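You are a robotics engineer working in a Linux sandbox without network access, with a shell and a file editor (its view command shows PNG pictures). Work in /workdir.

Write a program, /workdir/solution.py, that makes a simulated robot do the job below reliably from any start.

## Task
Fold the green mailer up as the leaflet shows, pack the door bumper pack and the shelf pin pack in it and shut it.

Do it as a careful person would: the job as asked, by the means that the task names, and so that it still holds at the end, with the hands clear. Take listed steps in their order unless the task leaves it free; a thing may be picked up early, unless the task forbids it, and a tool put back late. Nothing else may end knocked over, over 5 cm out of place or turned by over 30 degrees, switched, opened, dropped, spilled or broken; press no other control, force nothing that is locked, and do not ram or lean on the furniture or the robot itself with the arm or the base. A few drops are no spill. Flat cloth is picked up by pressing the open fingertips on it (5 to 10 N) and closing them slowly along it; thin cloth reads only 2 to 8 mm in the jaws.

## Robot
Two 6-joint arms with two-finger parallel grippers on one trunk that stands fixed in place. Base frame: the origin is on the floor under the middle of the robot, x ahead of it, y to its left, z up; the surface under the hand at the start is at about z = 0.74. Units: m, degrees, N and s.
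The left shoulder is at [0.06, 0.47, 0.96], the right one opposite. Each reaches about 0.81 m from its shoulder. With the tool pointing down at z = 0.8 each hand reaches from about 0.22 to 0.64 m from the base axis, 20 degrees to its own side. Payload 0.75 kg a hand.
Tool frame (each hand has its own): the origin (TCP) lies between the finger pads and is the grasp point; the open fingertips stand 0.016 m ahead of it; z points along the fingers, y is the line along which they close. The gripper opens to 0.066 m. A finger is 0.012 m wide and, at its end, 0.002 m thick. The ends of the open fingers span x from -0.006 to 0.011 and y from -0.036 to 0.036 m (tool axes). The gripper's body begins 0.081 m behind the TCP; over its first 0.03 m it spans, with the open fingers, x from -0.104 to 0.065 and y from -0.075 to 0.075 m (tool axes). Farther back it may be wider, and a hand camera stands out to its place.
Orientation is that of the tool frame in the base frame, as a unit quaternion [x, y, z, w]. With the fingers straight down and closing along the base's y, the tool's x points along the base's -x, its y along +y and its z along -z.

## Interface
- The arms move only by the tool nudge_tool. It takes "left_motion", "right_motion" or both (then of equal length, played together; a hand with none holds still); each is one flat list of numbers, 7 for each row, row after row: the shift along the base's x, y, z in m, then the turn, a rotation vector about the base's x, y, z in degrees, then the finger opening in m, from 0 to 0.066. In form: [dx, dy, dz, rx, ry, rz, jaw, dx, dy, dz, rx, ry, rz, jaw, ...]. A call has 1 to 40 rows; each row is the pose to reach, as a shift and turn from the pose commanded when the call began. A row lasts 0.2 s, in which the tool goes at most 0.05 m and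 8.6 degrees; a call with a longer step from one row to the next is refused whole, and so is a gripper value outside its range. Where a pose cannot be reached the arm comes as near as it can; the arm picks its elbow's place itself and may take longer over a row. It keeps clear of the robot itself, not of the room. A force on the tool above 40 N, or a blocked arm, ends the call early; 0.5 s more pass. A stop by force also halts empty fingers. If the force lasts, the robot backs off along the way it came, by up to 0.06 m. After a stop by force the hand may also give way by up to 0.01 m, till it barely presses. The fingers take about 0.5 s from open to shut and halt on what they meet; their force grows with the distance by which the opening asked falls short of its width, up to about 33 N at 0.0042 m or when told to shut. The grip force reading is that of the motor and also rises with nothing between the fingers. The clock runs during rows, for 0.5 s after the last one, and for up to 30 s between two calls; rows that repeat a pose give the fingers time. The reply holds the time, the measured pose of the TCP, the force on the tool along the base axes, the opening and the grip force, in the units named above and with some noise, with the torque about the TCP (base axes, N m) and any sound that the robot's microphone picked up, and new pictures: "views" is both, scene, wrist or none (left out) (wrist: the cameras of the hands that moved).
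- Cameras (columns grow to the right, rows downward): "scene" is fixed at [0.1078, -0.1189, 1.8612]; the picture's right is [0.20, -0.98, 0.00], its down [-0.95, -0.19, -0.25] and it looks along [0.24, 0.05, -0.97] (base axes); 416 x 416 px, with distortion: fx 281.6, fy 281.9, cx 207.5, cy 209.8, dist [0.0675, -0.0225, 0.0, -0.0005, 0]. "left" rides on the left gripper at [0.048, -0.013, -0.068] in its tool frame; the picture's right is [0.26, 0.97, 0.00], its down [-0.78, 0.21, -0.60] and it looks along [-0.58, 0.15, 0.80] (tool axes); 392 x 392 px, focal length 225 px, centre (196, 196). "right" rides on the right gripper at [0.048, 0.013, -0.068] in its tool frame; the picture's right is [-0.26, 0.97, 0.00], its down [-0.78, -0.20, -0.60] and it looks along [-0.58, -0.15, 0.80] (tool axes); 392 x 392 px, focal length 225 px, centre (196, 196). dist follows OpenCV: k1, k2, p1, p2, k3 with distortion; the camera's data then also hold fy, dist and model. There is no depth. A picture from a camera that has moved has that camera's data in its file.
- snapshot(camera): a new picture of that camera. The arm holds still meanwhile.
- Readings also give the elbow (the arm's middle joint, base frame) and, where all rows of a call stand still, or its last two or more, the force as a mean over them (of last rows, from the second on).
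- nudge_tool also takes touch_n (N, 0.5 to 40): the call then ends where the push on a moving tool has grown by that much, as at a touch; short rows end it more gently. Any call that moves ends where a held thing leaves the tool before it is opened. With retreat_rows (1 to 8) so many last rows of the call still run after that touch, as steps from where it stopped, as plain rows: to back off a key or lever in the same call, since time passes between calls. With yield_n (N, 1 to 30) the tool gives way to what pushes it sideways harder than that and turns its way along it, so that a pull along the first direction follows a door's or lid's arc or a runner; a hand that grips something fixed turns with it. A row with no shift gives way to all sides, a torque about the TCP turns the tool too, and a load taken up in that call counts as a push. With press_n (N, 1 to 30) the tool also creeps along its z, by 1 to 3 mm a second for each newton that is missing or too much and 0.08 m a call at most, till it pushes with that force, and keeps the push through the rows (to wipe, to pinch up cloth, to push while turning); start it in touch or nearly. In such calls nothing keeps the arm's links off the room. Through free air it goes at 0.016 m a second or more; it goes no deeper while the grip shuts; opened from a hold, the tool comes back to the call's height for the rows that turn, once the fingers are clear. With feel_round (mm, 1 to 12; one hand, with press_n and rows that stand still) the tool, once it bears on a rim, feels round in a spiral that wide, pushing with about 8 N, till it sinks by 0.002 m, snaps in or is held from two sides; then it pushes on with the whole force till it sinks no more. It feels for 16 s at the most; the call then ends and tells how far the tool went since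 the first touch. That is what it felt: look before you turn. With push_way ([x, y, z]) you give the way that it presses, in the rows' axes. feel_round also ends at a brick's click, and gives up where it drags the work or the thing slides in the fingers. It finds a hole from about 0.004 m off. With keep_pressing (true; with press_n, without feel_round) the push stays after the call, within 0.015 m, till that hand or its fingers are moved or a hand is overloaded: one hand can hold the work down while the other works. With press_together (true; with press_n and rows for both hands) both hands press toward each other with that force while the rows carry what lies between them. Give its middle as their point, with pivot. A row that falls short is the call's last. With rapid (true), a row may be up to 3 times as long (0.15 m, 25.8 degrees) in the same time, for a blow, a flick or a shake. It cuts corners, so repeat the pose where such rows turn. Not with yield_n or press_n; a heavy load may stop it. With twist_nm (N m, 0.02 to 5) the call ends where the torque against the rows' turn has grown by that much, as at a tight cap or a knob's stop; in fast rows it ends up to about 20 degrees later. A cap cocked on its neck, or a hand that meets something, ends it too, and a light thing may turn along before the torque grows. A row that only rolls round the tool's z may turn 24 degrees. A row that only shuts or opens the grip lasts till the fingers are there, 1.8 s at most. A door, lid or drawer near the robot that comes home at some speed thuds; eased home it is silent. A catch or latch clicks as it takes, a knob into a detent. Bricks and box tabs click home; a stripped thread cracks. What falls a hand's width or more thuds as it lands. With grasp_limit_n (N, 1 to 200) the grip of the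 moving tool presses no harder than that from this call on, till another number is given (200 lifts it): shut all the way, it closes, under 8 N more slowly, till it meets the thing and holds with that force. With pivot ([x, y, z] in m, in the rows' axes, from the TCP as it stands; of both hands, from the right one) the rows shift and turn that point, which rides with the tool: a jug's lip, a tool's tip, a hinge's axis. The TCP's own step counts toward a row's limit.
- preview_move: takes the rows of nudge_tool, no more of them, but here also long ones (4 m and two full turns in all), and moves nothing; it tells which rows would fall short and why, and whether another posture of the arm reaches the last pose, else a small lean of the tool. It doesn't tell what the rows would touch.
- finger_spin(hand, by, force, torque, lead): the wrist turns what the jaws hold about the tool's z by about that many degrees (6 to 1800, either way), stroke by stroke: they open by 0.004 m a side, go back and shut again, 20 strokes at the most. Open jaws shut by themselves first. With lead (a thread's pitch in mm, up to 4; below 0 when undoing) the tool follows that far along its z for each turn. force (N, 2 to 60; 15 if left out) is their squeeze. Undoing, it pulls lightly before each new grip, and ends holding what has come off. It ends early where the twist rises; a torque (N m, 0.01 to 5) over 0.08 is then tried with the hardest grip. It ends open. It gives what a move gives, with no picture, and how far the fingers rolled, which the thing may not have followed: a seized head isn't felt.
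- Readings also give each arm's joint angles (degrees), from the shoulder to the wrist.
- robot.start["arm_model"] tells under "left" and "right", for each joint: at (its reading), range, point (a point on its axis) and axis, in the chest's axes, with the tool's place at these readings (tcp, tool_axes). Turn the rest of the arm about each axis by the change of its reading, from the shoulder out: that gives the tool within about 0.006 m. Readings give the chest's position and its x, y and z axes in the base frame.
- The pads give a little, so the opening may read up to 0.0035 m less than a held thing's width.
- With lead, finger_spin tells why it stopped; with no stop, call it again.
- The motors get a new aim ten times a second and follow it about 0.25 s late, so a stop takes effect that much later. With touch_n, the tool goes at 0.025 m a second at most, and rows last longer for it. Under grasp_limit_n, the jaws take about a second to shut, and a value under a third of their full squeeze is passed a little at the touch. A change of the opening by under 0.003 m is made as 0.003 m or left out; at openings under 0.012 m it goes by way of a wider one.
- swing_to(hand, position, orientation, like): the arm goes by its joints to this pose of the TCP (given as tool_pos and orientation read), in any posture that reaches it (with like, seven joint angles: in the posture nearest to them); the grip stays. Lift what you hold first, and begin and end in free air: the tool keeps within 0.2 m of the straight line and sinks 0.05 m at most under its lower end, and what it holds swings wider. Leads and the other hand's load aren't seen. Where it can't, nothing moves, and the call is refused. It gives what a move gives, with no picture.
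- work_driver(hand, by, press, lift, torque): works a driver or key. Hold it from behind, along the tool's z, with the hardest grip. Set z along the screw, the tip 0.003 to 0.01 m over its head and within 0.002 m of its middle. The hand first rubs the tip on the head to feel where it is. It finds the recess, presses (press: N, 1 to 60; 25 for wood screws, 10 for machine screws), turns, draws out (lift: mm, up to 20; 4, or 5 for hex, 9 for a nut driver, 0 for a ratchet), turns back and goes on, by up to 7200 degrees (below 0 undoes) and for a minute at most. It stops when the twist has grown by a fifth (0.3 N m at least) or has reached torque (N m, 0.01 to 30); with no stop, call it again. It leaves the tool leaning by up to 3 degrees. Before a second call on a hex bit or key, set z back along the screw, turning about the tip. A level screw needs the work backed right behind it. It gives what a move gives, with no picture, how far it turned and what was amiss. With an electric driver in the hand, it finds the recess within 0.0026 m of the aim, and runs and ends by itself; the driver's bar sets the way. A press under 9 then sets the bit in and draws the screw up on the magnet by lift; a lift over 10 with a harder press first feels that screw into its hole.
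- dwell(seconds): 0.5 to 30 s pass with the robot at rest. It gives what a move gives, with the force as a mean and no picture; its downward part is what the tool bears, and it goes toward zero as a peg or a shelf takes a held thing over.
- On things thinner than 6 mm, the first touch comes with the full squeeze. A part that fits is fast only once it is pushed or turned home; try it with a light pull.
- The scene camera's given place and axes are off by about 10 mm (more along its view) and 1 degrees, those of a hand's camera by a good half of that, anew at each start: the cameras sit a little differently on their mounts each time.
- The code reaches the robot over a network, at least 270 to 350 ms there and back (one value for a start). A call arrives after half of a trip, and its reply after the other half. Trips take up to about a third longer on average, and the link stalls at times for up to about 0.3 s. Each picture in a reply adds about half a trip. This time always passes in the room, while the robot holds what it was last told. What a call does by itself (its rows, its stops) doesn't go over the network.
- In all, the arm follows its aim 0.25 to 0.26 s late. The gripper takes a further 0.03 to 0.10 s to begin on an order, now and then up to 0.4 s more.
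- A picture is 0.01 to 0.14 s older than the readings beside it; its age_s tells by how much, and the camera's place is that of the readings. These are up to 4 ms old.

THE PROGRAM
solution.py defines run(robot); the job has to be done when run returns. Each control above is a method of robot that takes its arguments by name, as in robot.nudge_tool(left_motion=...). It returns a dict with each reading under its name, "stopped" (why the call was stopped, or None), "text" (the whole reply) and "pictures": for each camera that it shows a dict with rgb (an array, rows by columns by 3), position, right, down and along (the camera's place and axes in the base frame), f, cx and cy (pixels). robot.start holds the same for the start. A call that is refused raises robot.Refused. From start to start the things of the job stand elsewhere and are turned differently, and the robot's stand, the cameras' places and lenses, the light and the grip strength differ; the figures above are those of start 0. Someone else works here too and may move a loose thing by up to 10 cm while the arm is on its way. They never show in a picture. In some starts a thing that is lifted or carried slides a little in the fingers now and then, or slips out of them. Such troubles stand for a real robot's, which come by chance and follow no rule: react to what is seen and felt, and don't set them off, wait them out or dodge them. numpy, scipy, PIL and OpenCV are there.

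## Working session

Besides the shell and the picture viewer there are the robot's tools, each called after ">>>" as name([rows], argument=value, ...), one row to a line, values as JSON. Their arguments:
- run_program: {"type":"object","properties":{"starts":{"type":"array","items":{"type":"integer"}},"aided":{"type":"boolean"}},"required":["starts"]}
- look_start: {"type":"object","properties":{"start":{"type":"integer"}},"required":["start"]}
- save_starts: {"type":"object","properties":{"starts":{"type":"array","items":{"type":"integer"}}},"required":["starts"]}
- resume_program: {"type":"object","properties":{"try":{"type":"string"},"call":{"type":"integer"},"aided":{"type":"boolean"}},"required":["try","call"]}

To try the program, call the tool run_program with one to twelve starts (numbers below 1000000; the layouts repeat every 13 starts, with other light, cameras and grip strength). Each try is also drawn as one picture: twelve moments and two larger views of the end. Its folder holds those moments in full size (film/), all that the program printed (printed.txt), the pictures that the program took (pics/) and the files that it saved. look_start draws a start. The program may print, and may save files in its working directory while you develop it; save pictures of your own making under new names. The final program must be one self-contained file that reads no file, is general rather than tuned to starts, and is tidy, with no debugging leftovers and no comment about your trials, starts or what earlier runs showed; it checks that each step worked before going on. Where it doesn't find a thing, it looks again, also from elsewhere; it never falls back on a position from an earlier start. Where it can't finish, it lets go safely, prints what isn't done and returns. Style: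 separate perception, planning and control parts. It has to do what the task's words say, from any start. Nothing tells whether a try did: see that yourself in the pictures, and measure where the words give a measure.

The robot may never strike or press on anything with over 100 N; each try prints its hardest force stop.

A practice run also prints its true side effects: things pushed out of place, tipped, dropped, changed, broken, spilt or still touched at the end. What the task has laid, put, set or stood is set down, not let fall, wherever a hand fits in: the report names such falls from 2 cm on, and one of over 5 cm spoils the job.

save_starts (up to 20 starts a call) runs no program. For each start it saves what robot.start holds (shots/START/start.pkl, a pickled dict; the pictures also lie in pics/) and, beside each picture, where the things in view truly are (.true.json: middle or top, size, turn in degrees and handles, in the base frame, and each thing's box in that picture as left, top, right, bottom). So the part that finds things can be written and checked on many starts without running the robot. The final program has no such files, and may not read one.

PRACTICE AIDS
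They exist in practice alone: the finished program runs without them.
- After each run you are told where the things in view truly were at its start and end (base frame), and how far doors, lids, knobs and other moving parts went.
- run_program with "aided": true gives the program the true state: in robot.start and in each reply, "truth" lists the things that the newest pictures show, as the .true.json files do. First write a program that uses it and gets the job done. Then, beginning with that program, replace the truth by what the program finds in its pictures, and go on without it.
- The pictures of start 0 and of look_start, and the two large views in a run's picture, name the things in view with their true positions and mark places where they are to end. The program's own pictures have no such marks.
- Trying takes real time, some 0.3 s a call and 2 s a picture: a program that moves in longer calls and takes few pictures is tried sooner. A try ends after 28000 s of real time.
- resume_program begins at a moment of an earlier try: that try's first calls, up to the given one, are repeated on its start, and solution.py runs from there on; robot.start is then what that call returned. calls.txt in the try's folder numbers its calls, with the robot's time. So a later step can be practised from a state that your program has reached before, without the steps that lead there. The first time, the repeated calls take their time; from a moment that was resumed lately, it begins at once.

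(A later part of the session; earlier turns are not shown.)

View /workdir/v/m.png

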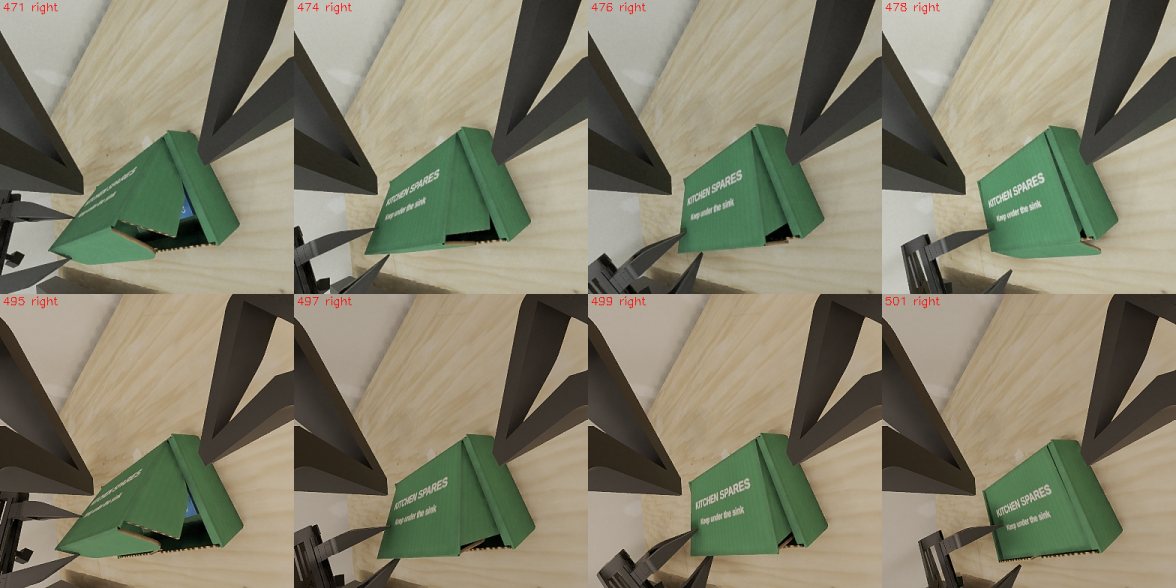

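```bash
cd /workdir; wc -l src/*.py; ls dev; ls
```

```text
   71 src/a_head.py
  102 src/b_arm.py
  161 src/c_mailer.py
  312 src/d_see.py
  331 src/e_plan.py
  232 src/f_ctl.py
  505 src/g_job.py
   12 src/h_run.py
 1726 total
b.sh
build.py
chk.py
ctl0.py
dd.sh
df.py
dry.py
e1.py
e10.py
e11.py
e12.py
e13.py
e14.py
e15.py
e16.py
e17.py
e18.py
e19.py
e2.py
e20.py
e21.py
e22.py
e23.py
e24.py
e3.py
e4.py
e5.py
e6.py
e7.py
e8.py
e9.py
ed.py
ev.py
ev2.py
flat.py
give.py
h.py
hold.py
j.py
jt.py
kin.py
lib0.py
log.py
mk.sh
mkset.py
mont.py
o.py
ortho.py
out.sh
pick.py
pics.py
plot.py
servo.py
set.pkl
set2.pkl
tr.py
truepose.pkl
x0.py
dev
pics
runs
shots
solution.py
src
start0
v
```

```bash
cd /workdir; cat src/a_head.py src/b_arm.py src/c_mailer.py
```

```text
"""Folds the green mailer, packs the two packs in it and shuts it.

Lengths are in mm, angles of card and tool in degrees, joint angles in radians.
The parts: geometry, perception, planning, control, and the job itself.
"""
import re
from contextlib import suppress
from itertools import product

import cv2
import numpy as np
from scipy.ndimage import map_coordinates
from scipy.optimize import least_squares
from scipy.spatial.transform import Rotation

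HANDS = ('left', 'right')
SIDE = {'left': -1.0, 'right': 1.0}
OTHER = {'left': 'right', 'right': 'left'}
TABLE = 740.0
X, Y, Z = np.eye(3)


class Trouble(Exception):
    """A step did not go as planned."""


# ======================================================================= geometry

def sind(angle):
    return np.sin(np.radians(angle))


def cosd(angle):
    return np.cos(np.radians(angle))


def wrap(angle, period=360.0):
    return (angle + period / 2) % period - period / 2


def unit(vector):
    vector = np.asarray(vector, float)
    return vector / np.linalg.norm(vector, axis=-1, keepdims=True)


def turn(vector):
    """Rotation matrix of a rotation vector in radians."""
    angle = float(np.sqrt(np.dot(vector, vector)))
    if angle < 1e-12:
        return np.eye(3)
    x, y, z = np.asarray(vector) / angle
    cross = np.array([[0, -z, y], [z, 0, -x], [-y, x, 0]])
    return np.eye(3) + np.sin(angle) * cross + (1 - np.cos(angle)) * cross @ cross


def about(axis, angle):
    return turn(np.radians(angle) * np.asarray(axis, float))


def turn_between(start, end):
    """Rotation vector (radians, base axes) that takes one orientation to the other."""
    return Rotation.from_matrix(end @ start.T).as_rotvec()


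def tool_axes(along, camera_side):
    """Tool orientation with the fingers along one direction and the camera toward another."""
    z = unit(along)
    x = unit(camera_side - z * np.dot(camera_side, z))
    return np.c_[x, np.cross(z, x), z]


SHOULDER = {'left': np.array([60.0, 470.0, 960.0]), 'right': np.array([60.0, -470.0, 960.0])}
UPPER_ARM, FOREARM, WRIST_TO_TCP, TCP_TO_TIP = np.array([60.0, 0.0, 300.0]), 300.0, 199.4, 16.0
JOINT_LOW = np.radians([-170, -100, 6, -165, 8, -170])
JOINT_HIGH = np.radians([170, 67, 172, 165, 120, 170])
OPEN = 66.0
GRIPPER = np.array([corner for box in (((-30, 12), (-76, 76), (-81, -105)), ((30, 62), (-26, 26), (-70, -95)),
                                       ((-104, -30), (-21, 21), (-95, -140)))
                    for corner in product(*(np.linspace(*span, 5) for span in box))])
SHELF_FRONT, SHELF_TOP = 160.0, 830.0


def arm_links(hand, q):
    """Joint axes, elbow, wrist and tool orientation at these joint angles."""
    side = SIDE[hand]
    axes = turn(side * q[0] * Z) @ turn(q[1] * Y)
    pitch = axes[:, 1]
    elbow = SHOULDER[hand] + axes @ UPPER_ARM
    axes = axes @ turn(q[2] * Y)
    forearm = axes[:, 2]
    axes = axes @ turn(side * q[3] * Z) @ turn(q[4] * Y)
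    joints = np.array([side * Z, pitch, pitch, side * forearm, axes[:, 1], side * axes[:, 2]])
    return joints, elbow, elbow + FOREARM * forearm, axes @ turn(side * q[5] * Z)


def forward(hand, q):
    """Place of the TCP and orientation of the tool."""
    _, _, wrist, axes = arm_links(hand, q)
    return wrist + WRIST_TO_TCP * axes[:, 2], axes


def inverse(hand, tcp, axes, near=None):
    """Joint angles for a TCP pose (wrist bent forward, or nearest to `near`); None if too far."""
    side = SIDE[hand]
    wrist = tcp - WRIST_TO_TCP * axes[:, 2] - SHOULDER[hand]
    upper, crank = np.linalg.norm(UPPER_ARM), np.arctan2(UPPER_ARM[0], UPPER_ARM[2])
    cosine = (wrist @ wrist - upper ** 2 - FOREARM ** 2) / (2 * upper * FOREARM)
    if abs(cosine) >= 1:
        return None
    waist, bend = np.arctan2(wrist[1], wrist[0]), np.arccos(cosine)
    lift = (np.arctan2(np.hypot(*wrist[:2]), wrist[2]) - crank
            - np.arctan2(FOREARM * np.sin(bend), upper + FOREARM * cosine))
    rest = (turn(waist * Z) @ turn((lift + bend + crank) * Y)).T @ axes
    choices = [np.array([side * waist, lift, bend + crank,
                         side * np.arctan2(way * rest[1, 2], way * rest[0, 2]),
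                         way * np.arccos(np.clip(rest[2, 2], -1, 1)),
                         side * np.arctan2(way * rest[2, 1], -way * rest[2, 0])]) for way in (1, -1)]
    return choices[0] if near is None else min(choices, key=lambda q: np.abs(q - near).sum())


def shelf_gap(hand, q):
    """How far the gripper's body stays from the robot's own shelf, which overhangs the table."""
    tcp, axes = forward(hand, q)
    x, _, z = (tcp + GRIPPER @ axes.T).T
    return np.hypot(np.maximum(x - SHELF_FRONT, 0), np.maximum(z - SHELF_TOP, 0)).min()


def jacobian(hand, q, point):
    """Motion of a point on the tool (3 rows) and turn of the tool (3 rows) by each joint."""
    joints, elbow, wrist, _ = arm_links(hand, q)
    pivots = np.array([SHOULDER[hand], SHOULDER[hand], elbow, wrist, wrist, wrist])
    return np.c_[np.cross(joints, point - pivots), joints].T


def weight_sag(hand, q):
    """How far the arm's own weight turns each soft joint."""
    joints, elbow, wrist, axes = arm_links(hand, q)
    upper, fore, along, across = (-np.cross(joints, lever)[:, 2] for lever in (
        (elbow - SHOULDER[hand]) / 1000, (wrist - elbow) / 1000, axes[:, 2], axes[:, 0]))
    return np.radians([0, 3.9 * upper[1] + fore[1] + 0.42 * along[1], 1.7 * fore[2] + 0.03 * along[2],
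                       0.48 * along[3], 0.53 * along[4], -0.28 * across[5]])


def read_joints(reply, hand):
    """Joint angles of a reply, refined by the finer reading of the tool's place."""
    q = np.radians(np.delete(reply[hand + '_joint angles'], 2))
    tcp = 1000 * np.array(reply[hand + '_tool_pos'])
    slope = jacobian(hand, q, tcp)[:3]
    return q + slope.T @ np.linalg.solve(slope @ slope.T + 2e3 * np.eye(3), tcp - forward(hand, q)[0])


class Calibration:
    """How one arm and its camera truly stand, against what the readings say."""

    def __init__(self, hand, values=None):
        self.hand = hand
        self.values = np.zeros(15) if values is None else values
        self.joints, self.base = np.radians(self.values[:6]), self.values[6:9]
        self.mount, self.tilt = self.values[9:12], np.radians(self.values[12:])

    def tip(self, q):
        """True place of the point between the fingertips, and true tool orientation."""
        tcp, axes = forward(self.hand, q + self.joints)
        return tcp + self.base + TCP_TO_TIP * axes[:, 2], axes

    def joints_for(self, tip, axes):
        """Joint readings at which the fingertips truly stand so; None if out of reach."""
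        q = inverse(self.hand, tip - TCP_TO_TIP * axes[:, 2] - self.base, axes)
        if q is None or (q - self.joints < JOINT_LOW).any() or (q - self.joints > JOINT_HIGH).any():
            return None
        return q - self.joints


CARD = 3.0


class Panel:
    """A panel of the blank: it hangs on `parent` at `crease` mm from the blank's middle, toward `out`.

    Its outline is given as (distance from the crease, place along the crease).
    """

    def __init__(self, parent, out, crease, outline):
        self.parent, self.out, self.crease = parent, out, crease
        self.along = Y if out[0] else X
        self.outline = np.array(outline, float)
        self.width = np.ptp(self.outline[self.outline[:, 0] == self.outline[:, 0].min(), 1])
        self.flat = (crease + self.outline[:, :1]) * out + self.outline[:, 1:] * self.along

    def cut_sides(self, panels):
        """The sides of the outline that are cut edges rather than creases, as pairs of corner numbers."""
        creases = [p for p in panels.values() if p.parent and self in (p, panels[p.parent])]
        sides = [(i - 1, i) for i in range(len(self.flat))]
        return np.array([side for side in sides if not any(
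            np.abs(self.flat[list(side)] @ p.out - p.crease).max() < 1 for p in creases)], int).reshape(-1, 2)


def mirrored(half):
    return half + [(out, -along) for out, along in half[::-1]]


def blank():
    panels = {
        'base': Panel(None, Y, 0.0, mirrored([(-64, 103.2), (64, 103.2)])),
        'front': Panel('base', -Y, 64.0, mirrored([(0, 100), (62.6, 100), (62.6, 10), (55.5, 7), (52.6, 0.1)])),
        'back': Panel('base', Y, 64.0, mirrored([(0, 100), (62.8, 100)])),
        'lid': Panel('back', Y, 126.8, mirrored([(0, 92), (125.1, 92)])),
        'tuck': Panel('lid', Y, 251.9, mirrored([(0, 87), (37, 87), (45, 84.7), (53, 77.5), (55.8, 68)]))}
    ear = [(0, 67.9), (57.6, 67.9), (60.4, 71), (60.4, 109), (35.1, 122.6), (0, 124.9)]
    wing = [(0, 130), (11, 132), (18, 136), (28, 144.5), (38, 156.5), (54.3, 181), (54.3, 225.5), (0, 244.6)]
    for hand in HANDS:
        out = SIDE[hand] * X
        panels.update({
            hand + ' front ear': Panel('front', out, 99.9, [(a, -b) for a, b in ear]),
            hand + ' back ear': Panel('back', out, 99.9, ear),
            hand + ' outer': Panel('base', out, 103.2, mirrored([(0, 65.3), (63.2, 65.3)])),
            hand + ' top': Panel(hand + ' outer', out, 166.4, mirrored([(0, 61.2), (6.7, 61.2)])),
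            hand + ' inner': Panel(hand + ' top', out, 173.1, mirrored([(0, 61.2), (60.9, 58)])),
            hand + ' wing': Panel('lid', out, 92.0, wing)})
    return panels


PANELS = blank()
CREASES = tuple(PANELS)[1:]
CUT_SIDES = {name: panel.cut_sides(PANELS) for name, panel in PANELS.items()}
SLOTS = [(np.array([(95, 21, 0), (99.3, 21, 0), (99.3, 47.5, 0), (95, 47.5, 0)]) * (SIDE[hand], end, 0), hand)
         for hand in HANDS for end in (-1, 1)]


def side_angles(hand, outer, over):
    """The creases of a side whose outer wall is up so far and whose inner wall is turned `over` from it."""
    return {hand + ' outer': outer, hand + ' top': over / 2, hand + ' inner': over / 2}


class Frame:
    """Where a panel is: its crease, the ways out from and along the crease, its inner face's normal."""

    def __init__(self, origin, out, along, normal):
        self.origin, self.out, self.along, self.normal = origin, out, along, normal

    def way(self, out=0.0, along=0.0, normal=0.0):
        return out * self.out + along * self.along + normal * self.normal

    def at(self, out=0.0, along=0.0, normal=0.0):
        return self.origin + self.way(out, along, normal)

    def bent(self, angle):
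        """The same frame, folded about its crease by so much more."""
        return Frame(self.origin, self.way(cosd(angle), 0, sind(angle)), self.along,
                     self.way(-sind(angle), 0, cosd(angle)))


class Mailer:
    """The mailer's place on the table and the angle of each crease (0 is flat)."""

    def __init__(self, x, y, yaw, angles=None):
        self.x, self.y, self.yaw = self.place = np.array([x, y, yaw], float)
        self.angles = dict.fromkeys(CREASES, 0.0)
        self.angles.update(angles or {})
        self.right, self.back, _ = about(Z, yaw).T
        self.poses = {'base': (np.c_[self.right, self.back, Z], self.at(up=CARD / 2))}

    def __getitem__(self, crease):
        return self.angles[crease]

    def over(self, hand):
        """How far the inner side wall is turned from the outer one."""
        return self[hand + ' top'] + self[hand + ' inner']

    def locked(self, hand):
        return self.over(hand) > 165 and self[hand + ' outer'] > 80

    def covered(self, name):
        return name.endswith('ear') and self.locked(name.split()[0])

    def fixed(self, name):
        """Whether locked side walls hold this crease."""
        if name in ('front', 'back'):
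            return all(map(self.locked, HANDS))
        return name.split()[-1] in ('ear', 'outer', 'top', 'inner') and self.locked(name.split()[0])

    def folded(self, angles):
        return Mailer(self.x, self.y, self.yaw, {**self.angles, **angles})

    def placed(self, x, y, yaw):
        return Mailer(x, y, yaw, self.angles)

    def away(self, point):
        return np.hypot(self.x - point[0], self.y - point[1])

    def off(self, place):
        """How far the mailer is from lying at that place; a degree of turn counts as 3 mm."""
        return max(self.away(place), 3 * abs(wrap(self.yaw - place[2])))

    def way(self, right=0.0, back=0.0, up=0.0):
        return right * self.right + back * self.back + up * Z

    def at(self, right=0.0, back=0.0, up=0.0):
        """A point given from the middle of the base and the table's top."""
        return np.array([self.x, self.y, TABLE]) + self.way(right, back, up)

    def pose(self, name):
        """Rotation and shift that take a panel from the flat blank's axes to its place."""
        if name not in self.poses:
            panel = PANELS[name]
            axes, shift = self.pose(panel.parent)
            bent = axes @ about([panel.out[1], -panel.out[0], 0], self.angles[name])
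            self.poses[name] = bent, shift + (axes - bent) @ panel.out * panel.crease
        return self.poses[name]

    def frame(self, name, angle=None):
        """A panel's frame, as it stands or with its own crease at the given angle."""
        panel, (axes, shift) = PANELS[name], self.pose(name)
        frame = Frame(shift + axes @ panel.out * panel.crease, axes @ panel.out, axes @ panel.along, axes[:, 2])
        return frame if angle is None else frame.bent(angle - self.angles[name])

    def corners(self, name):
        axes, shift = self.pose(name)
        return PANELS[name].flat @ axes.T + shift


class Pack:
    """One of the two packs, lying flat."""

    SIZES = {'door bumper pack': np.array([90.0, 50.0, 18.0]), 'shelf pin pack': np.array([75.0, 45.0, 18.0])}

    def __init__(self, name, x, y, yaw, floor=TABLE):
        self.name, self.size, self.foot, self.yaw = name, self.SIZES[name], np.array([x, y, floor]), yaw

    def corners(self):
        unit_box = np.array([(x, y, z) for x in (-0.5, 0.5) for y in (-0.5, 0.5) for z in (0, 1)])
        return (unit_box * self.size) @ about(Z, self.yaw).T + self.foot
```

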